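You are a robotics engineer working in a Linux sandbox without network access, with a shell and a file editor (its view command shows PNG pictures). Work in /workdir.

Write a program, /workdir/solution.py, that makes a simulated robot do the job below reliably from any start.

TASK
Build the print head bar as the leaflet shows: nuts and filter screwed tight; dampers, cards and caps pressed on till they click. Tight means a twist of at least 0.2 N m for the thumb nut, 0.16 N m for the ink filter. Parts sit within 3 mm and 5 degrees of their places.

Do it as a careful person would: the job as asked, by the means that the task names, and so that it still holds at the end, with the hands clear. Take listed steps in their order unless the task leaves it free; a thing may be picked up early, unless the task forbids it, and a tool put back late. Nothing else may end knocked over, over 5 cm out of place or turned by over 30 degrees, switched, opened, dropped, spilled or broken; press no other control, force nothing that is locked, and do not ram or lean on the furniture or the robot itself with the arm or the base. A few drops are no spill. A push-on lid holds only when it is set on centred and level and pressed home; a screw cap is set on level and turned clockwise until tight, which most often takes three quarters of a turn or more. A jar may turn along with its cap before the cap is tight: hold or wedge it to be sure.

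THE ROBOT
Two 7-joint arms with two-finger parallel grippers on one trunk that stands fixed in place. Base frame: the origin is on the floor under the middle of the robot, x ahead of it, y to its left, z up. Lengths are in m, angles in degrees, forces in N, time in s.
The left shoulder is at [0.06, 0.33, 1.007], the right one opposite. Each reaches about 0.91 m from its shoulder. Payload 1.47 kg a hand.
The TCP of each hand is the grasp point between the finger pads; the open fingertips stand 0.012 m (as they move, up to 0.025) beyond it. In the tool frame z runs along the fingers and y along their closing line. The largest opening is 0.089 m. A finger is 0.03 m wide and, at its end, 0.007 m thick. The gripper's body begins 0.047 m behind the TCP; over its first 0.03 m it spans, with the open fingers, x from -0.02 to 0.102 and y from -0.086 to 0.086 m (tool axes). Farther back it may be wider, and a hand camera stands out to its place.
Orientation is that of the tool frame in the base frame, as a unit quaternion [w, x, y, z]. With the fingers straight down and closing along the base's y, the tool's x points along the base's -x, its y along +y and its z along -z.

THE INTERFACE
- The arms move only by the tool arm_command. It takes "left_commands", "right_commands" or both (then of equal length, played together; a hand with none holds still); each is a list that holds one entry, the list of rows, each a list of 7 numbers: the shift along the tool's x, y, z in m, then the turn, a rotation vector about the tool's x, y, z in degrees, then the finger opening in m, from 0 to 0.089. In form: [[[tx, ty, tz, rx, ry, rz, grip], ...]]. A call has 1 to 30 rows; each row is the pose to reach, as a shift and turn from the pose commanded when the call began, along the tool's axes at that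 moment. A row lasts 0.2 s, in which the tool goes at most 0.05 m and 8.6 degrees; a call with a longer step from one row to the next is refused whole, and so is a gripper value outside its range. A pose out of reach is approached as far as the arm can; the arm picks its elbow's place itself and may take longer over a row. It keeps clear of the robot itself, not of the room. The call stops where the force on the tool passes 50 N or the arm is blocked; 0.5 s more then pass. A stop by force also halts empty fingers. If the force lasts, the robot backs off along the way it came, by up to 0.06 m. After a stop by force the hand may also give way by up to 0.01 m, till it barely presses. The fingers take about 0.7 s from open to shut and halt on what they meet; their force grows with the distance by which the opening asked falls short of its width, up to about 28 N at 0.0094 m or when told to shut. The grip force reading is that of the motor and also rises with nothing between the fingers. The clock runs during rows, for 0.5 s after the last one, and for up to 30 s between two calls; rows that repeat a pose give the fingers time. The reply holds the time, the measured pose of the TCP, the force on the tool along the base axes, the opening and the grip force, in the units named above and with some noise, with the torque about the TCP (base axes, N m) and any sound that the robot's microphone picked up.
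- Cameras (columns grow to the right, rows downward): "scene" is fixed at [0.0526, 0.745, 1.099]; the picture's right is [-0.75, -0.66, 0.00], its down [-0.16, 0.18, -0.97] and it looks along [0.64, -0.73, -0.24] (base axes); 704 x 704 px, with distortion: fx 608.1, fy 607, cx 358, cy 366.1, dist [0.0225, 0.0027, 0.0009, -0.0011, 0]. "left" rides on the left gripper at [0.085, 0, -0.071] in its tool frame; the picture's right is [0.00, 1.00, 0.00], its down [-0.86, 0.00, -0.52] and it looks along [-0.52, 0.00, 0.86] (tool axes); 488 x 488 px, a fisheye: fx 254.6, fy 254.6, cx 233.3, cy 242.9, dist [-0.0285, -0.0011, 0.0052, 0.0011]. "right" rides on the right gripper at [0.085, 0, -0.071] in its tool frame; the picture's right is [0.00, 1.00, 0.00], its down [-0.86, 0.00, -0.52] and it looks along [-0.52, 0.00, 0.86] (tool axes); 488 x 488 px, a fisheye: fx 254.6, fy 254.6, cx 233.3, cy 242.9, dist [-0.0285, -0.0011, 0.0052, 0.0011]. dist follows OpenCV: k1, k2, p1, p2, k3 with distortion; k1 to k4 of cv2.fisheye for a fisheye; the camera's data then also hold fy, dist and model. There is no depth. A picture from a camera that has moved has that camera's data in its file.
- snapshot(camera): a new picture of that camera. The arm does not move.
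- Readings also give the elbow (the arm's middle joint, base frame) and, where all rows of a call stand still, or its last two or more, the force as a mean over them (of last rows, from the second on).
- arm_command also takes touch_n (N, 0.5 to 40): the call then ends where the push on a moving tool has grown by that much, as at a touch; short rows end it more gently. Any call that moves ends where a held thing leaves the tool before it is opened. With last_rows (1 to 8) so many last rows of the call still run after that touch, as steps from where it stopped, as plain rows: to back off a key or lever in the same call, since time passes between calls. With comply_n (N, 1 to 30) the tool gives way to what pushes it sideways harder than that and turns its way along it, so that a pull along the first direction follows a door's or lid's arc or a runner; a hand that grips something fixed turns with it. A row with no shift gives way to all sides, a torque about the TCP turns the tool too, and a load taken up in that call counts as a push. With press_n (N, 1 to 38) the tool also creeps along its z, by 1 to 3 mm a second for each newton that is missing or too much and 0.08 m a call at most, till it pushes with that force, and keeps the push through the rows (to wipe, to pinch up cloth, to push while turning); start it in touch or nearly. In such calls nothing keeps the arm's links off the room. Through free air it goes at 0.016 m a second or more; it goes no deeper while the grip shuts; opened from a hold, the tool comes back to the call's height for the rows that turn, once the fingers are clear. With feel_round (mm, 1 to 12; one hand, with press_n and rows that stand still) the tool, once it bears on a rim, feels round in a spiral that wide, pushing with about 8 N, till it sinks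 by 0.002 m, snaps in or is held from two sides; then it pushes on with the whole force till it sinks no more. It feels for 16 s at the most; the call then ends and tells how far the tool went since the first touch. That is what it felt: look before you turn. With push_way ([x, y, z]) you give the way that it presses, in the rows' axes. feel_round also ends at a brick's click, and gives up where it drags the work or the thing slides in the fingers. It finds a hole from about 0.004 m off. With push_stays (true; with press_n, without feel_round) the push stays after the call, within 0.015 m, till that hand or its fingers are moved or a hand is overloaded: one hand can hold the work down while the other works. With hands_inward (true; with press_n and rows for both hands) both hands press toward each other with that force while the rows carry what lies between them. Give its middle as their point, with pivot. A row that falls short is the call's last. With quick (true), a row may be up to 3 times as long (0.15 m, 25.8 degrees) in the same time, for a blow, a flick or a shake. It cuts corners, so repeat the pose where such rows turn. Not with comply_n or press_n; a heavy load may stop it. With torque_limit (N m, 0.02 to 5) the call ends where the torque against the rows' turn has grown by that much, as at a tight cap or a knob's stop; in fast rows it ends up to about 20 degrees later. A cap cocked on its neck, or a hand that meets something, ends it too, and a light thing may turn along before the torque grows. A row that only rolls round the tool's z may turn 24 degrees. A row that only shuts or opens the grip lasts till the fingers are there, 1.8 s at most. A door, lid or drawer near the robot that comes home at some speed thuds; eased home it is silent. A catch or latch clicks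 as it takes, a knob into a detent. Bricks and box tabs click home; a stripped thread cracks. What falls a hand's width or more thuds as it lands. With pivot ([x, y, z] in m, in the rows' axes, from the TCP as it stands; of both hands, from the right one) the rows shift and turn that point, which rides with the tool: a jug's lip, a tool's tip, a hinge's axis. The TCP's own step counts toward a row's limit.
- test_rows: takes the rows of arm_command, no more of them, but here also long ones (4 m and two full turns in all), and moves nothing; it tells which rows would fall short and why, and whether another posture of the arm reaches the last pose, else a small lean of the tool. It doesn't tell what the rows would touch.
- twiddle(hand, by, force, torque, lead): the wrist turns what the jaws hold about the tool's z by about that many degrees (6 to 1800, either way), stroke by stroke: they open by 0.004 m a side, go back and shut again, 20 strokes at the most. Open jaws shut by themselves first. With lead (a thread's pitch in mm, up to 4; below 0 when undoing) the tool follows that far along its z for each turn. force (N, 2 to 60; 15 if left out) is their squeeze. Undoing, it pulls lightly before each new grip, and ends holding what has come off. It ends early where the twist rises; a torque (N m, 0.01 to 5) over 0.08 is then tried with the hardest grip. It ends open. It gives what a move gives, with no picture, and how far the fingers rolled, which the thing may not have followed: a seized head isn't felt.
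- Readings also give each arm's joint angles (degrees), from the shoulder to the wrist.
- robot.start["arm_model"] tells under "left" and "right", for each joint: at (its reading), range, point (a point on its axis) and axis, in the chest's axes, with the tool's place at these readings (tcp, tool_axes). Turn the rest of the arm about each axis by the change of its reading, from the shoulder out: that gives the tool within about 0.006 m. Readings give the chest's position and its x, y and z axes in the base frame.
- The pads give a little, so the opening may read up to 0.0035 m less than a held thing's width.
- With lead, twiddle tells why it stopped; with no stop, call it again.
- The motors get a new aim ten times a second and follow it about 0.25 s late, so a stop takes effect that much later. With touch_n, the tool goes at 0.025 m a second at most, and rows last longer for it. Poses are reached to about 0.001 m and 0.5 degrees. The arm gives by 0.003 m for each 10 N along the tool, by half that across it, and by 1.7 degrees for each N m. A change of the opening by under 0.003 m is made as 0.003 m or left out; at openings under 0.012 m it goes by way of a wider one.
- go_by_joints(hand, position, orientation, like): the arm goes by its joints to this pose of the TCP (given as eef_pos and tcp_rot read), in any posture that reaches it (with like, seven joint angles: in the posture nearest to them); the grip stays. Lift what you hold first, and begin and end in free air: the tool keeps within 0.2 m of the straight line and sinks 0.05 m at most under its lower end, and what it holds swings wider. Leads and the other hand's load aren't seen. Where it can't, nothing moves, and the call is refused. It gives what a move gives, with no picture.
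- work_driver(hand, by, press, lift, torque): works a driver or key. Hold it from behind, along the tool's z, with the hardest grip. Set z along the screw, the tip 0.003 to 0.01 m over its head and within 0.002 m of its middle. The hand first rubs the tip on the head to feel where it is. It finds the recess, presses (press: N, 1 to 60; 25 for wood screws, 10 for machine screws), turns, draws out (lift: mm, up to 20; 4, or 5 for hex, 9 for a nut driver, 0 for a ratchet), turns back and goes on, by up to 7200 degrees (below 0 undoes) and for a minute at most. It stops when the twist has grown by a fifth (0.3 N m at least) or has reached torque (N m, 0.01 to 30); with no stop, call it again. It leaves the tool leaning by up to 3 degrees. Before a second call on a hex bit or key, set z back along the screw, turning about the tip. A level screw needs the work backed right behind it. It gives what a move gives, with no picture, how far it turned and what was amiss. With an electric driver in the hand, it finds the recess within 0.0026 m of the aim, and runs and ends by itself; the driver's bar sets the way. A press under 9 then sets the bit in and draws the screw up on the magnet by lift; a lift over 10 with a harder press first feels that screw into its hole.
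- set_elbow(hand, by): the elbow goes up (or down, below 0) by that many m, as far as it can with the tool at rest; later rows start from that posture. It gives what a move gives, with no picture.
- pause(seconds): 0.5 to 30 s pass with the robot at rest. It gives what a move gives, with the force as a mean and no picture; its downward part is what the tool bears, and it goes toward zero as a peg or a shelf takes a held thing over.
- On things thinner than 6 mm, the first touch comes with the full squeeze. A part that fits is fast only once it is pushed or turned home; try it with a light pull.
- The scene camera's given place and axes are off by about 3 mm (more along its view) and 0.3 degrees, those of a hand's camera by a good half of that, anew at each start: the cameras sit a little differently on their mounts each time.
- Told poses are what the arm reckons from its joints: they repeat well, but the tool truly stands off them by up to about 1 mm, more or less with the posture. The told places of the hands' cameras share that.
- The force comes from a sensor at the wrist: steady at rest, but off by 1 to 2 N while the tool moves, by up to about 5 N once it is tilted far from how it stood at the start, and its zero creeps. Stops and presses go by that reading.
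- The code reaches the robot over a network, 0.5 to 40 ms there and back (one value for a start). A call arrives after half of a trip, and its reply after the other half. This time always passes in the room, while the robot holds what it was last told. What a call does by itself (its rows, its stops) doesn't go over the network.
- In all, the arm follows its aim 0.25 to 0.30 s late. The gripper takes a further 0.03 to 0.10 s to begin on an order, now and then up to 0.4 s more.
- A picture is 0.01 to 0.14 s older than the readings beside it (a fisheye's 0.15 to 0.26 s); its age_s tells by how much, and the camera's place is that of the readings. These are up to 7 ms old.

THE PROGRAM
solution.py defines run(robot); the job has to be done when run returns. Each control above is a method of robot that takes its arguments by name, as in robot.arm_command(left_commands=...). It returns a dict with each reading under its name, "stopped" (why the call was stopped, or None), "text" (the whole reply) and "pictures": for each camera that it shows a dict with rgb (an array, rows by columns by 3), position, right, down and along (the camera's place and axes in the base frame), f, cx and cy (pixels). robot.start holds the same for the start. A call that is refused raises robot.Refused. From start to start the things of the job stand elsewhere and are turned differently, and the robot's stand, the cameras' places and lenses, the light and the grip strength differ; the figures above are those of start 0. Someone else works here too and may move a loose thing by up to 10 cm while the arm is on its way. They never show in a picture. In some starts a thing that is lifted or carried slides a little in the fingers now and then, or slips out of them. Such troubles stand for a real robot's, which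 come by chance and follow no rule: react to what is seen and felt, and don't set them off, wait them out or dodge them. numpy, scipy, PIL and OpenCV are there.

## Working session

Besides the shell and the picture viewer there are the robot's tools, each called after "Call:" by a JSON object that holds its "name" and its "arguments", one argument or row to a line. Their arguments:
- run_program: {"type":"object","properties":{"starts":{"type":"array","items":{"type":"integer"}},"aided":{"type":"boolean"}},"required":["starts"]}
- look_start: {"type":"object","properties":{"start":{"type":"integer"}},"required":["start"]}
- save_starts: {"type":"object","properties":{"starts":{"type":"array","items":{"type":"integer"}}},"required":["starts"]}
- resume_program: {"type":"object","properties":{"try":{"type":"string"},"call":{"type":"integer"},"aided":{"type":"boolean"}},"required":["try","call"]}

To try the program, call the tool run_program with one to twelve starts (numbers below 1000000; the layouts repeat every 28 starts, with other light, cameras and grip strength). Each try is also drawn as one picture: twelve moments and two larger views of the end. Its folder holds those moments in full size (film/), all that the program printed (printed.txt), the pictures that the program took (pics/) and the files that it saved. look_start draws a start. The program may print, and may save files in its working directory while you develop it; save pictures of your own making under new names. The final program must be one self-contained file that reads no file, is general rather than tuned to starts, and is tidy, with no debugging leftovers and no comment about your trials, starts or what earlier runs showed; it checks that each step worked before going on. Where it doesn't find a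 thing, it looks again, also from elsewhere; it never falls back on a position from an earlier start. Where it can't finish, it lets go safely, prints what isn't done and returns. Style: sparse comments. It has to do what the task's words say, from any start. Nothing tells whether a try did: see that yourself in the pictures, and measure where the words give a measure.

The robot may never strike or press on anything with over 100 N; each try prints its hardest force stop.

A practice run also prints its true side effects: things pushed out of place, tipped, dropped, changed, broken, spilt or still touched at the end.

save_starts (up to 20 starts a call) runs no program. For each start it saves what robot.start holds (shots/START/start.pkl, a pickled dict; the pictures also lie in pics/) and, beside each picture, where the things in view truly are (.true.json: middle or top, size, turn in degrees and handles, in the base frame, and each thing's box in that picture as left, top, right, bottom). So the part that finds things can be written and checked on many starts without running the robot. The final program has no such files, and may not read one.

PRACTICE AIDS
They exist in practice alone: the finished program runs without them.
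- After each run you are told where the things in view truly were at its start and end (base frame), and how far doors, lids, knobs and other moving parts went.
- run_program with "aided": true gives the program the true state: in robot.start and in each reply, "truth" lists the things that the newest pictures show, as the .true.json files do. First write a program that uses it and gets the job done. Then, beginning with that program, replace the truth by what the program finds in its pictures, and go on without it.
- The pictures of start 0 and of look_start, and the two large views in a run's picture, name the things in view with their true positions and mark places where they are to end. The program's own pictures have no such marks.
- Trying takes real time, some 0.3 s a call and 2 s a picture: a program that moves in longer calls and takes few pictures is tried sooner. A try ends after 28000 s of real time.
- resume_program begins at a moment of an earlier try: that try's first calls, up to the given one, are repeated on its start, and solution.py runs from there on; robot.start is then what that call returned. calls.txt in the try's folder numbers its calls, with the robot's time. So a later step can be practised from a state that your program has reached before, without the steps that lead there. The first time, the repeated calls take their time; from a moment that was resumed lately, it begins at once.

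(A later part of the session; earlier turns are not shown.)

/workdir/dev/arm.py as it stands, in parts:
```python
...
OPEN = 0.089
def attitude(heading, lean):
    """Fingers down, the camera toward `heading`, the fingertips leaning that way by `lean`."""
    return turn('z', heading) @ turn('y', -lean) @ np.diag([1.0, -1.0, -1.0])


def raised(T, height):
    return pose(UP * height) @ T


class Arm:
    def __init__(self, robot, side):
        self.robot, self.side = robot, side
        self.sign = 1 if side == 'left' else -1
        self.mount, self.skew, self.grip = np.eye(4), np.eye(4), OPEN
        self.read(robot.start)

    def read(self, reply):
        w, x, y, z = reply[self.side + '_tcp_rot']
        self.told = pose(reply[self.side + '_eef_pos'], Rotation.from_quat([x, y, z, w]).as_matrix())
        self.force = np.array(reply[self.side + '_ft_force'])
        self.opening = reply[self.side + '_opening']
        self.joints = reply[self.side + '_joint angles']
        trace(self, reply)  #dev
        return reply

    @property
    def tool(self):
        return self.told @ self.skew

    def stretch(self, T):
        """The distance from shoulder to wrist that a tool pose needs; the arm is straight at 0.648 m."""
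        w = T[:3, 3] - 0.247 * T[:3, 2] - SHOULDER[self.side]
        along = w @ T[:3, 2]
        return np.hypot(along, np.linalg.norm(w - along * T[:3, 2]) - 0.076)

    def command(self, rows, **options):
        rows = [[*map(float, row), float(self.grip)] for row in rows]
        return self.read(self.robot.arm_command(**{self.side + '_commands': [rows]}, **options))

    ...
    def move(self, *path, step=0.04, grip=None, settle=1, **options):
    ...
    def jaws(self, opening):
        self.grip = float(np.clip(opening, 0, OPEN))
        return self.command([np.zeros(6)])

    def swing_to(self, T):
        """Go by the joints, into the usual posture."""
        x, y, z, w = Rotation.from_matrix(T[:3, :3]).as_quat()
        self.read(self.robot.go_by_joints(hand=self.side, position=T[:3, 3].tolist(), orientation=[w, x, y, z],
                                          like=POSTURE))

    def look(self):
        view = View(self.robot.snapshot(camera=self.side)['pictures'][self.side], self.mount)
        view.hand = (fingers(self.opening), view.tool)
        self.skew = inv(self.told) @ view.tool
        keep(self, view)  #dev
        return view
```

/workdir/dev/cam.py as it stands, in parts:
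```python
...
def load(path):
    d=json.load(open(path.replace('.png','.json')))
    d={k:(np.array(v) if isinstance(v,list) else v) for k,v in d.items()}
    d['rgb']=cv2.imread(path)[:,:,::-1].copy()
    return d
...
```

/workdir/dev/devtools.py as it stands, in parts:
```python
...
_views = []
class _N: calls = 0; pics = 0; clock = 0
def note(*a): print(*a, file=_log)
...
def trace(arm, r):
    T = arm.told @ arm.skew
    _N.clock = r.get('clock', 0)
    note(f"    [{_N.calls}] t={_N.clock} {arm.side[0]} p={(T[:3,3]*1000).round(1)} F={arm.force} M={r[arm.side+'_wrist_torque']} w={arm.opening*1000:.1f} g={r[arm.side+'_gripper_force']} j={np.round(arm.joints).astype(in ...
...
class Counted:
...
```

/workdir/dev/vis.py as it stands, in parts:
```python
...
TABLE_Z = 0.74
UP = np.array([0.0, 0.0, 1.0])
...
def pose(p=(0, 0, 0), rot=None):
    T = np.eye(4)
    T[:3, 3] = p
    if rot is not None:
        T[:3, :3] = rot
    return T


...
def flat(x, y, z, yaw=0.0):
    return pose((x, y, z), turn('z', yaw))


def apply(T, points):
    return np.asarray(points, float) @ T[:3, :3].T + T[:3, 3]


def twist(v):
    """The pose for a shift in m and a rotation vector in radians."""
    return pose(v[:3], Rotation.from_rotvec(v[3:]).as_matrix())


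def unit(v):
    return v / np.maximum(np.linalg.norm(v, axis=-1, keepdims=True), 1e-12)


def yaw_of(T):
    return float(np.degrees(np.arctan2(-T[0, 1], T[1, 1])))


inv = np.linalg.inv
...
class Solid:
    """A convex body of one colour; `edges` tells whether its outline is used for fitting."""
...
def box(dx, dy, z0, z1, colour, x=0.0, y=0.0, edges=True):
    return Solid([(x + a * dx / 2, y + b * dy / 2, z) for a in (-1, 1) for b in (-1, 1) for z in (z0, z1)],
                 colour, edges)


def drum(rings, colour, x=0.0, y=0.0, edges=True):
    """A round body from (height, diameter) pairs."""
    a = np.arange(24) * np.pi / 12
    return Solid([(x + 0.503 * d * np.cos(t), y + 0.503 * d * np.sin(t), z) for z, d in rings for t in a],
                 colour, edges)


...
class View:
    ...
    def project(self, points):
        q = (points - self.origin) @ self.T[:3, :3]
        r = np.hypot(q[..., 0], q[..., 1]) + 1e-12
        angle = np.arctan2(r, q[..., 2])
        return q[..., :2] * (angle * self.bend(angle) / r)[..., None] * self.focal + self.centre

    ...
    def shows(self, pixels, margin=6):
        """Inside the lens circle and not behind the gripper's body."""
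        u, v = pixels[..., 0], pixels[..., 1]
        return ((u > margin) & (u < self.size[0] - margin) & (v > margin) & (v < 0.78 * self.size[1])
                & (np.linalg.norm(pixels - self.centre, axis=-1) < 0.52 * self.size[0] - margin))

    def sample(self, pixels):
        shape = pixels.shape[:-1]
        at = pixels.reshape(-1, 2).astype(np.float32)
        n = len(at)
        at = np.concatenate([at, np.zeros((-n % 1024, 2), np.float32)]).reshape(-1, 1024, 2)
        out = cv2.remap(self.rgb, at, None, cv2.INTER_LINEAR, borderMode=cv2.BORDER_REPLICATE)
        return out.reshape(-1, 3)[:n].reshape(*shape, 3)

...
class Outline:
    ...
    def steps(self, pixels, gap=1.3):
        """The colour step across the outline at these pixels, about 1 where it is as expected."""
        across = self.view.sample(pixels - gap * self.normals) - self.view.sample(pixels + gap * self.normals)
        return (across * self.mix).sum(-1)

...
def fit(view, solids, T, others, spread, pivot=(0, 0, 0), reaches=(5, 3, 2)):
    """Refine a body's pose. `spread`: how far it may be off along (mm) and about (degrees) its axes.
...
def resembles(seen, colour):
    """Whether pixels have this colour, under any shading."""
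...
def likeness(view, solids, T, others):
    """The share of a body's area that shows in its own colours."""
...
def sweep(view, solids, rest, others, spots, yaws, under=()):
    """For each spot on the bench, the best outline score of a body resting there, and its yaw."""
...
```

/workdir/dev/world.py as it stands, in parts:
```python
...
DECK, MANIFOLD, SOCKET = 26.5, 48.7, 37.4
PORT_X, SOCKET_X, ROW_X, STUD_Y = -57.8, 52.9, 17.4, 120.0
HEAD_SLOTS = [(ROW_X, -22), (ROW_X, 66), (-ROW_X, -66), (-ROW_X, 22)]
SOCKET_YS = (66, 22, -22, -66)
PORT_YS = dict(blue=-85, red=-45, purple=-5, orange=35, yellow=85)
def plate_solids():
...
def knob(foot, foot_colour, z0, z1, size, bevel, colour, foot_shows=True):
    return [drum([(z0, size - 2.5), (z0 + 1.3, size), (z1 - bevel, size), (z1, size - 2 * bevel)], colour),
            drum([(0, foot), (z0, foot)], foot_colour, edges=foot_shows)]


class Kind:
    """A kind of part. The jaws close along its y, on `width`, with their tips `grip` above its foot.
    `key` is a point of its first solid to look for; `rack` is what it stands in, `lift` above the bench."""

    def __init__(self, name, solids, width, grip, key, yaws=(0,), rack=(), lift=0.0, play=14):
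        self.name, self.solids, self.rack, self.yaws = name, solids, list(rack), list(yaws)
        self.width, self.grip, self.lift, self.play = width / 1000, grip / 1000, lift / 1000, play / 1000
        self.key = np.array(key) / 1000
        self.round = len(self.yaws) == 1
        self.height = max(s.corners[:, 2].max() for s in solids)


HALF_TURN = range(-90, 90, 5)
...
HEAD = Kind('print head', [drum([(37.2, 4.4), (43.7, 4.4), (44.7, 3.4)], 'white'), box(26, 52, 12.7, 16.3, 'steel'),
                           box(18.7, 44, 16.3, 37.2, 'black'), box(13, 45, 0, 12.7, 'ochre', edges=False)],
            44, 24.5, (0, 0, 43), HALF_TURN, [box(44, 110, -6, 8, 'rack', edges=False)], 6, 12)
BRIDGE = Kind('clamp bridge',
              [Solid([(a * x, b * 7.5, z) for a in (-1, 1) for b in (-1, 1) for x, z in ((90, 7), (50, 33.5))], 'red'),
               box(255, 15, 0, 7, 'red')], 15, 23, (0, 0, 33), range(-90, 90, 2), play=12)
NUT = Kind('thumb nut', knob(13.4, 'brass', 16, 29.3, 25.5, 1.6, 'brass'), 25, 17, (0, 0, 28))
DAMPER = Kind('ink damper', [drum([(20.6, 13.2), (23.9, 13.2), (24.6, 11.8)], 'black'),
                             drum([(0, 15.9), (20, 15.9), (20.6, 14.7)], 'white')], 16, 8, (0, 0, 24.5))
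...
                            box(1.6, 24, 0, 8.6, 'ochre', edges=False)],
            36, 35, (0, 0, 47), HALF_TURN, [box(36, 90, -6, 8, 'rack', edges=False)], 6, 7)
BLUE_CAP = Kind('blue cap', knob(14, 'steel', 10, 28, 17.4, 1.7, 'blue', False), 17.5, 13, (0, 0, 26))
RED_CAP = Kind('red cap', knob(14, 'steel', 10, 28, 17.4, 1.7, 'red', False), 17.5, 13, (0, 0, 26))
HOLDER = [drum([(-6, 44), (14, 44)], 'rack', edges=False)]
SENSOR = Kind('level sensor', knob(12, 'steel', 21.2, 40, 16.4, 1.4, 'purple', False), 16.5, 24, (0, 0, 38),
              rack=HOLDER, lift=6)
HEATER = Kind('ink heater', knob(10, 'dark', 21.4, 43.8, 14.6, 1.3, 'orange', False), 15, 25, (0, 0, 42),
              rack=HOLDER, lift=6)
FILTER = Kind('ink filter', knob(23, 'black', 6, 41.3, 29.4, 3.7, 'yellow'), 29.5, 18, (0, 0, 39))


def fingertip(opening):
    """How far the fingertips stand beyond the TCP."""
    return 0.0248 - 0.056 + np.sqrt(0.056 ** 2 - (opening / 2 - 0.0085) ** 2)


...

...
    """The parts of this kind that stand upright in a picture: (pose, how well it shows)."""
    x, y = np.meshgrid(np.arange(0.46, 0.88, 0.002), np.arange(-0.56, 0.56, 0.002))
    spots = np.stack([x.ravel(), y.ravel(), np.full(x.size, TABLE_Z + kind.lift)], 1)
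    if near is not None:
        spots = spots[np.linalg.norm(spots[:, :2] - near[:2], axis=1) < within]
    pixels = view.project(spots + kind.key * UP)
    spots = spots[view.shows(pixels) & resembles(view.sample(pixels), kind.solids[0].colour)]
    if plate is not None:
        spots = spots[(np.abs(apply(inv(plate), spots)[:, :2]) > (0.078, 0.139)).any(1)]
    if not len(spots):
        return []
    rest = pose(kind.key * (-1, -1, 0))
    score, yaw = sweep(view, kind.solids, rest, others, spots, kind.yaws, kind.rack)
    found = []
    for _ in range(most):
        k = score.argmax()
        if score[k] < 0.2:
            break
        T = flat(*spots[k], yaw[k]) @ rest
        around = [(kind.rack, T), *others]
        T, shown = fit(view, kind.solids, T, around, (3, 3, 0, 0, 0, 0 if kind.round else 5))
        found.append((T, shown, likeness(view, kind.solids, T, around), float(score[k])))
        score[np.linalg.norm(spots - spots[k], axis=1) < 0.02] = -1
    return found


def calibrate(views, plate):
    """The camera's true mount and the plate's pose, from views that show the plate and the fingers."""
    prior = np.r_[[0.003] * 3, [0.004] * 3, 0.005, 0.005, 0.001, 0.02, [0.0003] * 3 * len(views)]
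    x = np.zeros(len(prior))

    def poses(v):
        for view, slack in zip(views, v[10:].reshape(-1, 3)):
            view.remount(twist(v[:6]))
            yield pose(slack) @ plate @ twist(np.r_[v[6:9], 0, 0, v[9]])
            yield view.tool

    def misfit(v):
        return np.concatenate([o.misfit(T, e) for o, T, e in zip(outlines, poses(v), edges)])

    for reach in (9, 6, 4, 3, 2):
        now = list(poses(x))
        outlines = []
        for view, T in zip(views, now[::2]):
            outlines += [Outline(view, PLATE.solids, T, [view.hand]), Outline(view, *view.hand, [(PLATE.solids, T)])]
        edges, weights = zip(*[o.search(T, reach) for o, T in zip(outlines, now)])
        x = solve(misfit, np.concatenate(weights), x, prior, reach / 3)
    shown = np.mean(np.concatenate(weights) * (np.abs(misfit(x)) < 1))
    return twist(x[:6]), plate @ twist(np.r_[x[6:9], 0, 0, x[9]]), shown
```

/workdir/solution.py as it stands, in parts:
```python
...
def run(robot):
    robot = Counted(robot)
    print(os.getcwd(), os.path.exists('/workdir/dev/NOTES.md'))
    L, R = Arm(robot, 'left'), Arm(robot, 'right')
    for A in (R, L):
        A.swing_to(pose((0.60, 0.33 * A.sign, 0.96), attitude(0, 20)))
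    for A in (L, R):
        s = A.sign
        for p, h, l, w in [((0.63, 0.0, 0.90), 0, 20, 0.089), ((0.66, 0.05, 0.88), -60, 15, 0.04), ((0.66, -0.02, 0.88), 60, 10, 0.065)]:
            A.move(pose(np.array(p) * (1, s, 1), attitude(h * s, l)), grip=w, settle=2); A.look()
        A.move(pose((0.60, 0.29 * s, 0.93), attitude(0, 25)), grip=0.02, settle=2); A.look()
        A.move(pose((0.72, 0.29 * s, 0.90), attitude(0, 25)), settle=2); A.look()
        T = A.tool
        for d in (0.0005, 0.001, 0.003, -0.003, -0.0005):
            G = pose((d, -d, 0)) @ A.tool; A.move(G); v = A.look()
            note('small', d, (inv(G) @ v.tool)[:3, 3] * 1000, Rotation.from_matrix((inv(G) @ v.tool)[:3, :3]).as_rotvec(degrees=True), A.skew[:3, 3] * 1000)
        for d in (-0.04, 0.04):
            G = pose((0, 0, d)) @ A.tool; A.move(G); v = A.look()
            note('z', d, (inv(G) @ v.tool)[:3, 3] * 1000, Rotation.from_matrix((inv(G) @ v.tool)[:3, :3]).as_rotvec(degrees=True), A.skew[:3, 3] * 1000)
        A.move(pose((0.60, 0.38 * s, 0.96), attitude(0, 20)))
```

View /workdir/v/m.png

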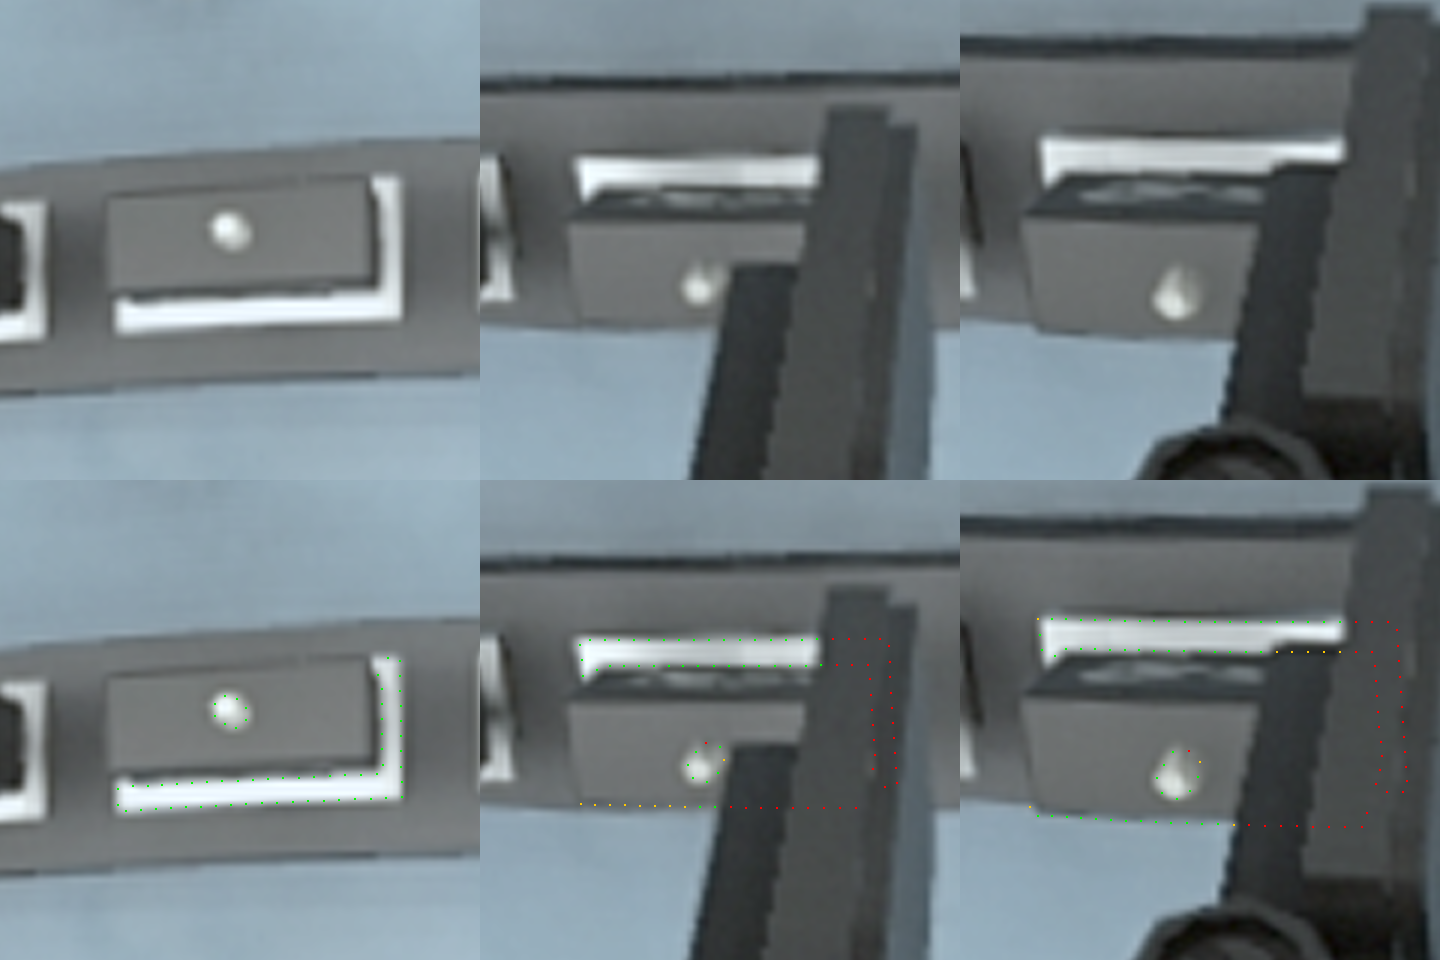

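```bash
cd /workdir/dev; python3 - <<'E'
s=open('world.py').read()
i=s.index('class Kind:'); j=s.index('def fingertip(')
s=s[:i]+'''class Kind:
    """A kind of part. The jaws close along its y, on `width`, with their tips `grip` above its foot.
    `key` is a point of its first solid to look for; `rack` is what it stands in, `lift` above the bench."""

    def __init__(self, name, solids, width, grip, key, yaws=(0,), rack=(), lift=0.0, play=7):
        self.name, self.solids, self.rack, self.yaws = name, solids, list(rack), list(yaws)
        self.width, self.grip, self.lift, self.play = width / 1000, grip / 1000, lift / 1000, play / 1000
        self.key = np.array(key) / 1000
        self.round = len(self.yaws) == 1
        self.corners = np.vstack([s.corners for s in solids])
        self.half = np.abs(self.corners[:, :2]).max(0)
        self.height = self.corners[:, 2].max()


HALF_TURN = range(-90, 90, 5)
PLATE = Kind('base plate', plate_solids(), 0, 0, (SOCKET_X, 0, DECK + 2), range(-30, 30, 2))
HEAD = Kind('print head', [drum([(37.2, 4.4), (43.7, 4.4), (44.7, 3.4)], 'white'), box(17, 44.6, 16.3, 37.2, 'black'),
                           box(25.6, 51.8, 16.25, 16.3, 'steel'), box(25.6, 51.8, 12.7, 16.25, 'dark', edges=False),
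                           box(13, 45, 0, 12.7, 'ochre', edges=False)],
            44.6, 24.5, (0, 0, 43), HALF_TURN, [box(40, 80, -6, 8, 'rack', edges=False)], 6, 4)
BRIDGE = Kind('clamp bridge',
              [Solid([(a * x, b * 7.5, z) for a in (-1, 1) for b in (-1, 1) for x, z in ((90, 7), (50, 33.5))], 'red'),
               box(255, 15, 0, 7, 'red')], 15, 21, (0, 0, 33), range(-90, 90, 2), play=6)
NUT = Kind('thumb nut', knob(13.4, 'brass', 16, 29.3, 25.5, 1.6, 'brass'), 25, 17, (0, 0, 28))
DAMPER = Kind('ink damper', [drum([(20.6, 13.2), (23.9, 13.2), (24.6, 11.8)], 'black'),
                             drum([(0, 15.9), (20, 15.9), (20.6, 14.7)], 'white')], 16, 8, (0, 0, 24.5))
CARD = Kind('driver card', [box(3.4, 35.6, 8.6, 47.8, 'card'), box(12, 21.5, 22, 43.5, 'card', edges=False),
                            box(1.6, 24, 0, 8.6, 'ochre', edges=False)],
            35.6, 32, (0, 0, 47), HALF_TURN, [box(36, 66, -6, 8, 'rack', edges=False)], 6, 2.5)
BLUE_CAP = Kind('blue cap', knob(14, 'steel', 10, 28, 17.4, 1.7, 'blue', False), 17.5, 13, (0, 0, 26))
RED_CAP = Kind('red cap', knob(14, 'steel', 10, 28, 17.4, 1.7, 'red', False), 17.5, 13, (0, 0, 26))
HOLDER = [drum([(-6, 44), (14, 44)], 'rack', edges=False)]
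SENSOR = Kind('level sensor', knob(12, 'steel', 21.2, 40, 16.4, 1.4, 'purple', False), 16.5, 25, (0, 0, 38),
              rack=HOLDER, lift=6)
HEATER = Kind('ink heater', knob(10, 'dark', 21.4, 43.8, 14.6, 1.3, 'orange', False), 15, 26, (0, 0, 42),
              rack=HOLDER, lift=6)
FILTER = Kind('ink filter', knob(23, 'black', 6, 41.3, 29.4, 3.7, 'yellow'), 29.5, 18, (0, 0, 39))
PARTS = HEAD, BRIDGE, NUT, DAMPER, CARD, BLUE_CAP, RED_CAP, SENSOR, HEATER, FILTER


class Thing:
    def __init__(self, kind, T, quality=1.0):
        self.kind, self.T, self.quality = kind, T, quality

    @property
    def at(self):
        return self.T[:3, 3]

    @property
    def body(self):
        return self.kind.solids + self.kind.rack * bool(self.at[2] < TABLE_Z + 0.008), self.T

    def overlaps(self, other):
        return any((np.abs(apply(inv(a.T), b.at)[:2]) < a.kind.half + 0.8 * b.kind.half.min()).all()
                   for a, b in ((self, other), (other, self)))


class Seat:
    """A part's place on the plate. It enters `depth` above it, and is pressed (N) or twisted (N m) home."""

    def __init__(self, kind, x, y, z, depth, force=0, torque=0):
        self.kind, self.T = kind, flat(x / 1000, y / 1000, z / 1000, 90 * (kind is BRIDGE))
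        self.depth, self.force, self.torque = depth / 1000, force, torque
        self.filled = False


def leaflet():
    """The seats in the order of the leaflet's steps."""
    return ([Seat(HEAD, x, y, DECK - 12.7, 12.7) for x, y in HEAD_SLOTS]
            + [Seat(BRIDGE, 0, 0, DECK + 3.6, 22)]
            + [Seat(NUT, 0, y, DECK + 10.6, 12, torque=0.3) for y in (STUD_Y, -STUD_Y)]
            + [Seat(DAMPER, x, y, DECK + 24.5, 7.5, 20) for x, y in HEAD_SLOTS]
            + [Seat(CARD, SOCKET_X, y, SOCKET - 8.6, 8.6, 20) for y in SOCKET_YS]
            + [Seat(BLUE_CAP, PORT_X, PORT_YS['blue'], MANIFOLD, 9, 20),
               Seat(RED_CAP, PORT_X, PORT_YS['red'], MANIFOLD, 9, 20),
               Seat(SENSOR, PORT_X, PORT_YS['purple'], MANIFOLD - 21, 21),
               Seat(HEATER, PORT_X, PORT_YS['orange'], MANIFOLD - 21, 21),
               Seat(FILTER, PORT_X, PORT_YS['yellow'], MANIFOLD, 9, torque=0.24)])


'''+s[j:]
i=s.index('def detect('); j=s.index('def calibrate(')
s=s[:i]+'''def clearance(tool, opening, bodies):
    """The least distance between the fingers and these bodies, on the way straight down to a pose."""
    tip, w = fingertip(opening), opening / 2
    points = [(x * half, s * (w + y), tip - z)
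              for half, ys, zs in ((0.015, (0, 0.0073), (0, 0.005, 0.01, 0.016, 0.023, 0.03, 0.04)),
                                   (0.0077, (0.0138,), (0.01, 0.016, 0.023, 0.03, 0.04)))
              for x in np.linspace(-1, 1, 9) for y in ys for z in zs for s in (-1, 1)]
    points = np.vstack([apply(tool, points) + UP * h for h in (0, 0.008)])
    least = 0.05
    for solids, T in bodies:
        local, centre = apply(inv(T), points), apply(inv(T), tool[:3, 3])
        for s in solids:
            if np.linalg.norm(centre - s.middle) < s.radius + w + 0.05:
                least = min(least, (local @ s.planes[:, :3].T + s.planes[:, 3]).max(1).min())
    return least


def detect(view, kind, others, plate=None, near=None, within=0.0, most=6):
    """The things of this kind that a picture shows standing on the bench."""
    x, y = np.meshgrid(np.arange(0.46, 0.88, 0.002), np.arange(-0.56, 0.56, 0.002))
    spots = np.stack([x.ravel(), y.ravel(), np.full(x.size, TABLE_Z + kind.lift)], 1)
    if near is not None:
        spots = spots[np.linalg.norm(spots[:, :2] - near[:2], axis=1) < within]
    if plate is not None:
        spots = spots[(np.abs(apply(inv(plate), spots)[:, :2]) > PLATE.half + 0.004).any(1)]
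    if len(spots):
        pixels = view.project(spots + kind.key * UP)
        spots = spots[view.shows(pixels) & resembles(view.sample(pixels), kind.solids[0].colour)]
    if not len(spots):
        return []
    rest = pose(kind.key * (-1, -1, 0))
    score, yaw = sweep(view, kind.solids, rest, others, spots, kind.yaws, kind.rack)
    found = []
    for _ in range(most):
        k = score.argmax()
        if score[k] < 0.2:
            break
        T = flat(*spots[k], yaw[k]) @ rest
        around = [(kind.rack, T), *others]
        T, shown = fit(view, kind.solids, T, around, (3, 3, 0, 0, 0, 0 if kind.round else 5))
        alike = likeness(view, kind.solids, T, around)
        if shown > 0.5 and alike > 0.4:
            found.append(Thing(kind, T, shown * np.sqrt(alike)))
        score[np.linalg.norm(spots - spots[k], axis=1) < 0.016] = -1
    return found


'''+s[j:]
open('world.py','w').write(s)

s=open('arm.py').read()
s=s.replace('''        self.told = pose(reply[self.side + '_eef_pos'], Rotation.from_quat([x, y, z, w]).as_matrix())
''','''        self.told = pose(reply[self.side + '_eef_pos'], Rotation.from_quat([x, y, z, w]).as_matrix())
        self.tool = self.told @ twist(self.skew)
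''').replace('''    @property
    def tool(self):
        return self.told @ self.skew

''','').replace("self.mount, self.skew, self.grip = np.eye(4), np.eye(4), OPEN","self.mount, self.skew, self.grip = np.eye(4), np.zeros(6), OPEN")
s=s.replace('''        self.skew = inv(self.told) @ view.tool
''','''        self.tool = view.tool
        self.skew = 0.6 * self.skew + 0.4 * untwist(inv(self.told) @ view.tool)
''')
s=s.replace('''def raised(''','''def heading_of(T):
    return float(np.degrees(np.arctan2(T[0, 1], -T[1, 1])))


def raised(''')
open('arm.py','w').write(s)
s=open('vis.py').read()
s=s.replace('''def unit(v):''','''def untwist(T):
    return np.r_[T[:3, 3], Rotation.from_matrix(T[:3, :3]).as_rotvec()]


def unit(v):''')
open('vis.py','w').write(s)
s=open('devtools.py').read()
s=s.replace("T = arm.told @ arm.skew","T = arm.tool")
s+='''def ps(T): return f'{(T[:3,3]*1000).round(1)} yaw {yaw_of(T):.1f} tilt {np.degrees(np.arccos(min(1,abs(T[2,2])))):.1f}'
def ds(T): v = untwist(T); return f'{(v[:3]*1000).round(2)} {np.degrees(v[3:]).round(1)}'
def mark(view_tag, **kw): _views[-1].setdefault('marks', []).append((view_tag, kw)); pickle.dump(_views, open('views.pkl', 'wb'))
'''
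open('devtools.py','w').write(s)
E
cat > job.py <<'E'
from arm import *  #local


# ---------------------------------------------------------------- the job

REACH = 0.632
HOVER = 0.04


class Setback(Exception):
    """A step did not work and is to be tried anew."""


class Grasp:
    """How a part is held: the hand leans by `lean`, the part's axis lies `shift` toward the camera."""

    def __init__(self, kind, lean, shift):
        self.kind, self.lean, self.shift = kind, lean, shift
        self.hand = pose((-shift, 0, kind.grip), attitude(0, lean)) @ pose((0, 0, -fingertip(kind.width)))

    def on(self, T, heading):
        """The tool's pose on a part, turned as near to `heading` as the part's shape allows."""
        by = heading - yaw_of(T)
        return T @ flat(0, 0, 0, by if self.kind.round else 180 * round(by / 180)) @ self.hand


class Job:
    def __init__(self, robot):
        self.robot = robot
        self.arms = Arm(robot, 'left'), Arm(robot, 'right')
        self.seats, self.loose, self.plate = leaflet(), [], None
        self.busy = None

    # ------------------------------------------------------------ what is where

    def built(self):
        return [(PLATE.solids, self.plate)] + [(s.kind.solids, self.plate @ s.T) for s in self.seats if s.filled]

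    def bodies(self, but=None):
        return self.built() + [thing.body for thing in self.loose if thing is not but]

    def scan(self, view, near=None, within=0.0):
        """Update the list of loose things from a picture."""
        around = [view.hand, *self.built()]
        kinds = [kind for kind in PARTS if any(s.kind is kind and not s.filled for s in self.seats)]
        found = [thing for kind in kinds for thing in detect(view, kind, around, self.plate, near, within)]
        fresh = []
        for thing in sorted(found, key=lambda t: -t.quality):
            if thing.quality > 0.5 and not any(thing.overlaps(other) for other in fresh):
                fresh.append(thing)
        for old in self.loose[:]:
            rivals = [thing for thing in fresh if thing.overlaps(old)]
            if any(t.kind is not old.kind and t.quality < old.quality for t in rivals):
                fresh = [thing for thing in fresh if thing not in rivals]
            elif rivals:
                self.loose.remove(old)
        self.loose += fresh
        note('  scan:', '; '.join(f'{t.kind.name} {(t.at[:2]*1000).round(1)} {yaw_of(t.T):.0f} q{t.quality:.2f}' for t in fresh))  #dev
        mark('scan', things=[(t.kind.name, t.T) for t in fresh])  #dev
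        return fresh

    def survey(self, arm):
        for x, y, lean in ((0.54, 0.27, 10), (0.67, 0.31, 20)):
            self.travel(arm, pose((x, y * arm.sign, 0.92), attitude(0, lean)), OPEN)
            self.scan(arm.look())

    def get_ready(self):
        for arm in self.arms[::-1]:
            arm.swing_to(pose((0.60, 0.33 * arm.sign, 0.96), attitude(0, 20)))
        for arm in self.arms[::-1]:
            views = []
            for x, y, z, heading, lean, opening in ((0.63, 0, 0.90, 0, 20, OPEN), (0.66, 0.05, 0.88, -60, 15, 0.04),
                                                    (0.66, -0.02, 0.88, 60, 10, 0.065)):
                self.travel(arm, pose((x, y * arm.sign, z), attitude(heading * arm.sign, lean)), opening)
                views.append(arm.look())
            if self.plate is None:
                self.plate = detect(views[0], PLATE, [views[0].hand], most=1)[0].T
            arm.mount, self.plate, shown = calibrate(views, self.plate)
            note('calibrated', ds(arm.mount), ps(self.plate), shown)  #dev
            self.scan(views[0])
            self.survey(arm)

    # ------------------------------------------------------------ moving about

    def park(self, arm):
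        self.travel(arm, pose((0.58, 0.40 * arm.sign, 0.96), attitude(0, 15)))

    def travel(self, arm, goal, grip=None, load=None):
        """Go to a pose over whatever stands between; `load` is the held kind and its pose in the hand."""
        if self.busy not in (None, arm):
            other, self.busy = self.busy, None
            self.park(other)
        self.busy = arm
        start = arm.tool
        line = np.linspace(start[:3, 3], goal[:3, 3], 40)[:, :2]
        reach = 0.05 if load is None else max(0.05, load[0].half.max() + 0.02)
        top = TABLE_Z + 0.056
        for solids, T in self.bodies() if self.plate is not None else []:
            corners = apply(T, np.vstack([s.corners for s in solids]))
            near = np.linalg.norm(corners[:, None, :2] - line, axis=2).min(1) < reach
            top = max(top, corners[near, 2].max(initial=0))
        below = 0.032 if load is None else max(0.032, start[2, 3] - (start @ load[1])[2, 3])
        path = [raised(T, max(0.0, top + below + 0.012 - T[2, 3])) for T in (start, goal)]
        if abs(heading_of(start) - heading_of(goal)) > 150:
            path.insert(1, pose((path[0][:3, 3] + path[1][:3, 3]) / 2, attitude(0, 15)))
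        if path[0][2, 3] > start[2, 3] + 0.002:
            arm.move(path[0], step=0.02, settle=0)
        arm.move(*path[1:], grip=grip)
        if path[-1][2, 3] > goal[2, 3] + 0.002:
            arm.move(goal, step=0.012)

    # ------------------------------------------------------------ picking up

    def plan(self, arm, thing, goal, upright):
        """The best grasp that reaches both the thing and its goal: (cost, grasp, pick pose, goal heading)."""
        kind, best = thing.kind, None
        others = self.bodies(but=thing)
        heading = -90 * arm.sign if kind is BRIDGE else 0
        for lean in (0,) if upright else range(0, 45, 5):
            for shift in (0,) if upright else (0, 0.003, -0.003, 0.006, -0.006, 0.009, -0.009):
                grasp = Grasp(kind, lean, shift)
                there = grasp.on(goal, heading)
                if max(arm.stretch(there), arm.stretch(raised(there, HOVER))) > REACH:
                    continue
                base = 0.02 * lean + 100 * abs(shift)
                base += 2000 * max(0.0, 0.002 - clearance(there, kind.width + 0.001, self.built()))
                for pick in range(-75, 76, 15) if kind.round else (heading,):
                    here = grasp.on(thing.T, pick)
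                    cost = base + 0.01 * abs(pick - heading)
                    if (best and cost >= best[0]) or arm.stretch(here) > REACH:
                        continue
                    cost += 1000 * max(0.0, 0.004 - clearance(here, kind.width + 2 * kind.play, others))
                    if not best or cost < best[0]:
                        best = cost, grasp, here, heading
        return best

    def sight(self, arm, thing):
        """Look for a thing where it was last seen and around there."""
        view = arm.look()
        self.loose.remove(thing)
        same = [t for t in self.scan(view, thing.at, 0.12) if t.kind is thing.kind]
        if not same:
            raise Setback(f'the {thing.kind.name} is not where it was')
        return min(same, key=lambda t: np.linalg.norm(t.at - thing.at))

    def pick(self, arm, thing, goal, upright):
        """Take a thing; gives the grasp, the thing's pose in the hand and the heading for its goal."""
        kind = thing.kind
        for attempt in range(4):
            plan = self.plan(arm, thing, goal, upright)
            if plan is None:
                raise Setback(f'the {kind.name} is out of reach')
            _, grasp, here, heading = plan
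            note('plan', plan[0], grasp.lean, grasp.shift, ps(here), heading_of(here), arm.stretch(here))  #dev
            off = untwist(inv(arm.tool) @ raised(here, HOVER))
            if attempt and np.linalg.norm(off[:3]) < 0.008 and np.linalg.norm(off[3:]) < 0.1:
                break
            self.travel(arm, raised(here, HOVER), kind.width + 2 * kind.play)
            thing = self.sight(arm, thing)
        arm.move(raised(here, kind.height - kind.grip + 0.01), step=0.012)
        if arm.move(here, step=0.003, touch_n=6)['stopped']:
            arm.move(raised(here, HOVER), step=0.012)
            raise Setback(f'the fingers met something beside the {kind.name}')
        view = arm.look()  #dev
        T, shown = fit(view, kind.solids, thing.T, [view.hand, (kind.rack, thing.T), *self.bodies(but=thing)], (2, 2, 0, 0, 0, 0 if kind.round else 2))  #dev
        note('before closing', ds(inv(thing.T) @ T), shown, 'tool off', ds(inv(here) @ arm.tool))  #dev
        arm.jaws(0)
        view = arm.look()
        if abs(arm.opening + 0.001 - kind.width) > 0.003:
            arm.jaws(kind.width + 2 * kind.play)
            arm.move(raised(here, HOVER), step=0.012)
            raise Setback(f'the jaws missed the {kind.name}')
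        held = inv(arm.tool) @ thing.T @ inv(inv(here) @ thing.T) @ inv(grasp.hand)
        T, shown = fit(view, kind.solids, arm.tool @ held, [view.hand, (kind.rack, thing.T), *self.bodies(but=thing)],
                       (1, 1, 0, 0, 0, 0 if kind.round else 1))
        note('in hand', ds(inv(arm.tool @ held) @ T), shown)  #dev
        mark('in hand', things=[(kind.name, T)])  #dev
        held = inv(arm.tool) @ T
        self.loose.remove(thing)
        arm.move(raised(arm.tool, 0.02), step=0.004, settle=0)
        return grasp, held, heading

    # ------------------------------------------------------------ putting in

    def aim(self, arm, seat, held, heading, height):
        """Look at the plate and the held part; gives the part's pose in the hand and the tool's pose when it is home."""
        kind, view = seat.kind, arm.look()
        T, shown = fit(view, kind.solids, arm.tool @ held, [view.hand, *self.built()],
                       (1, 0.5, 0.3, 0.3, 0.5, 0 if kind.round else 0.5))
        note('held', ds(inv(arm.tool @ held) @ T), shown)  #dev
        plate, seen = fit(view, PLATE.solids, self.plate, [view.hand, (kind.solids, T), *self.built()[1:]],
                          (1, 1, 0.5, 0, 0, 0.2), seat.T[:3, 3])
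        note('plate', ds(inv(self.plate @ seat.T) @ plate @ seat.T), seen)  #dev
        mark('aim', things=[(kind.name, T), (PLATE.name, plate)])  #dev
        held = inv(arm.tool) @ T
        return held, self.home(plate @ seat.T, kind, held, heading)

    @staticmethod
    def home(T, kind, held, heading):
        tool = T @ inv(held)
        by = (heading - heading_of(tool) + 180) % 360 - 180
        return T @ flat(0, 0, 0, by if kind.round else 180 * round(by / 180)) @ inv(held)

    def press(self, arm, force, rows=6, **options):
        down = (-UP @ arm.tool[:3, :3]).tolist()
        return arm.command([np.zeros(6)] * rows, press_n=force, push_way=down, **options)

    def insert(self, arm, seat, held, heading):
        kind, over = seat.kind, seat.depth + 0.004
        self.travel(arm, raised(self.home(self.plate @ seat.T, kind, held, heading), over), load=(kind, held))
        for _ in range(3):
            held, goal = self.aim(arm, seat, held, heading, over)
            off = (arm.tool @ held - goal @ held)[:2, 3]
            note('off', off * 1000, ds(inv(raised(goal, over)) @ arm.tool))  #dev
            if np.linalg.norm(off) < 0.0003:
                break
            arm.move(raised(goal, over))
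        save_state(self, arm, seat, held, goal)  #dev
        arm.move(raised(goal, -0.002), step=0.0012, touch_n=4)
        note('height', (arm.tool[2, 3] - goal[2, 3]) * 1000)  #dev
        arm.look()  #dev
        if seat.force:
            self.press(arm, seat.force, 10)
            note('pressed', (arm.tool[2, 3] - goal[2, 3]) * 1000)  #dev
        if seat.torque:
            arm.read(self.robot.twiddle(hand=arm.side, by=1800, force=20, torque=seat.torque, lead=1.0))
            note('screwed', (arm.tool[2, 3] - goal[2, 3]) * 1000)  #dev
        arm.jaws(kind.width + 2 * min(kind.play, 0.003))
        arm.move(raised(arm.tool, 0.035), step=0.008)
        arm.look()  #dev
        seat.filled = True

    def set_down(self, arm, kind, held, heading, spot):
        goal = self.home(spot, kind, held, heading)
        self.travel(arm, raised(goal, 0.008), load=(kind, held))
        arm.move(raised(goal, -0.002), step=0.0012, touch_n=3)
        arm.jaws(kind.width + 2 * kind.play)
        arm.move(raised(arm.tool, 0.035), step=0.008)
        self.loose.append(Thing(kind, spot))

    def free_spot(self, kind):
        """A clear place on the bench in front of the plate, which both arms reach."""
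        spots = [flat(x, y, TABLE_Z) for x in (0.55, 0.525) for y in (0, 0.03, -0.03, 0.06, -0.06)]
        hand = Grasp(kind, 0, 0).hand
        return max(spots, key=lambda T: min(0.02, clearance(T @ hand, kind.width, self.bodies())))

    def fill(self, seat):
        kind, goal, upright = seat.kind, self.plate @ seat.T, bool(seat.torque)
        things = [t for t in self.loose if t.kind is kind]
        if not things:
            for arm in self.arms:
                self.survey(arm)
            raise Setback(f'no {kind.name} in sight')
        thing = min(things, key=lambda t: np.linalg.norm(t.at - goal[:3, 3]))
        nearer = self.arms[int(thing.at[1] < 0)]
        plans = [(plan[0] + (arm is not nearer), k) for k, arm in enumerate(self.arms)
                 for plan in [self.plan(arm, thing, goal, upright)] if plan]
        if plans:
            arm = self.arms[min(plans)[1]]
            _, held, heading = self.pick(arm, thing, goal, upright)
            self.insert(arm, seat, held, heading)
        else:
            spot = self.free_spot(kind)
            _, held, heading = self.pick(nearer, thing, spot, False)
            self.set_down(nearer, kind, held, heading, spot)

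    def work(self):
        for seat in self.seats:
            for _ in range(6):
                if seat.filled:
                    break
                try:
                    begin(self, seat)  #dev
                    self.fill(seat)
                except Setback as trouble:
                    note('SETBACK', trouble)  #dev
                    pass


def run(robot):
    job = Job(robot)
    job.get_ready()
    job.work()
E
cat > devmain.py <<'E'
KINDS = {k.name: k for k in PARTS}
class _Stop(Exception): pass
def _state(job):
    return dict(plate=job.plate, loose=[(t.kind.name, t.T, t.quality) for t in job.loose], filled=[s.filled for s in job.seats],
                arms=[(a.mount, a.skew, a.grip) for a in job.arms], busy=job.busy.side if job.busy else None)
_states = {}
def save_state(job, arm=None, seat=None, held=None, goal=None):
    _states[_N.calls] = dict(_state(job), side=arm and arm.side, seat=seat and job.seats.index(seat), held=held, goal=goal)
    pickle.dump(_states, open('states.pkl', 'wb')); note(f'  STATE {_N.calls}')
def begin(job, seat):
    k = job.seats.index(seat)
    note(f'==== seat {k} {seat.kind.name} t={_N.clock}'); save_state(job)
    if k >= CTL.get('until', 99): raise _Stop
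def run(robot):
    robot = Counted(robot)
    job = Job(robot)
    try:
        if 'resume' in CTL:
            import glob
            folder, call = CTL['resume']
            st = pickle.load(open(glob.glob(f'/workdir/runs/{folder}*')[0] + '/states.pkl', 'rb'))[call]
            _N.calls = call
            job.plate = st['plate']; job.loose = [Thing(KINDS[n], *r) for n, *r in st['loose']]
            for s, f in zip(job.seats, st['filled']): s.filled = f
            for a, (m, sk, g) in zip(job.arms, st['arms']):
                a.mount, a.skew, a.grip = m, sk, g
                if a.side == st['busy']: job.busy = a
                a.read(robot.pause(seconds=0.5))
            if 'hook' in CTL: globals()[CTL['hook']](job, st)
        else:
            job.get_ready()
        job.work()
    except _Stop: pass
    except Exception:
        import traceback; note(traceback.format_exc()); print(traceback.format_exc()[-600:])
E
cat > build.py <<'E'
import sys,re,os
mode=sys.argv[1]; ctl=sys.argv[2] if len(sys.argv)>2 else '{}'
out=[]
files=['vis.py','world.py','arm.py','job.py'] if mode=='final' else ['vis.py','devtools.py','world.py','arm.py','job.py','devmain.py']+sys.argv[3:]
for f in files:
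    for l in open('/workdir/dev/'+f):
        if l.rstrip().endswith('#local'): continue
        if mode=='final' and l.rstrip().endswith('#dev'): continue
        out.append(l)
if mode!='final': out.append(f'\nCTL = {ctl}\n')
s=re.sub(r'\n{4,}','\n\n\n',''.join(out))
compile(s,'solution.py','exec')
open('/workdir/solution.py','w').write(s)
E
sed -i 's/held = inv(arm.tool) @ thing.T @ inv(inv(here) @ thing.T) @ inv(grasp.hand)/held = inv(arm.tool) @ here @ inv(grasp.hand)/' job.py
python3 build.py dev "dict(until=5)"
```

```text
(no output)
```

Call:
{"name": "run_program", "arguments": {
  "starts": [3]
}}

```text
start 3: the program ran to its end; ended at 215 s after 151 calls; force stops 0; side effects: none; picture: runs/013_start3/film.png
truly, at the start (base frame, m): print head middle [0.691, 0.406, 0.768], turned -89.0 degrees; print head middle [0.693, 0.34, 0.768], turned -89.0 degrees; print head middle [0.694, 0.274, 0.768], turned -89.0 degrees; print head middle [0.696, 0.208, 0.768], turned -89.0 degrees; clamp bridge middle [0.576, -0.056, 0.757], turned -93.0 degrees; ink heater middle [0.546, -0.229, 0.768], turned -95.0 degrees; level sensor middle [0.54, -0.285, 0.766], turned -95.0 degrees; ink damper middle [0.532, 0.296, 0.752], turned -71.0 degrees; ink damper middle [0.759, 0.359, 0.752], turned -108.0 degrees; ink damper middle [0.593, 0.24, 0.752], turned -83.0 degrees; ink damper middle [0.517, 0.201, 0.752], turned -89.0 degrees; thumb nut middle [0.536, 0.337, 0.755], turned -75.0 degrees; thumb nut middle [0.562, 0.138, 0.755], turned -114.0 degrees; driver card middle [0.731, -0.267, 0.77], turned -70.0 degrees; driver card middle [0.748, -0.312, 0.77], turned -70.0 degrees; driver card middle [0.764, -0.357, 0.77], turned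 -70.0 degrees
truly, at the end (base frame, m): print head middle [0.686, 0.162, 0.765], turned 85.0 degrees; print head middle [0.682, -0.067, 0.783], turned -90.0 degrees; print head middle [0.708, 0.065, 0.776], turned -91.0 degrees; print head middle [0.708, -0.022, 0.777], turned -90.0 degrees; clamp bridge middle [0.577, -0.056, 0.757], turned -93.0 degrees; ink heater middle [0.546, -0.229, 0.768], turned -95.0 degrees; level sensor middle [0.54, -0.285, 0.766], turned -95.0 degrees; ink damper middle [0.532, 0.296, 0.752], turned -71.0 degrees; ink damper middle [0.759, 0.359, 0.752], turned -108.0 degrees; ink damper middle [0.593, 0.24, 0.752], turned -83.0 degrees; ink damper middle [0.517, 0.201, 0.752], turned -89.0 degrees; thumb nut middle [0.536, 0.337, 0.755], turned -75.0 degrees; thumb nut middle [0.562, 0.138, 0.755], turned -114.0 degrees; driver card middle [0.731, -0.267, 0.77], turned -70.0 degrees; driver card middle [0.748, -0.312, 0.77], turned -70.0 degrees; driver card middle [0.764, -0.357, 0.77], turned -70.0 degrees
```

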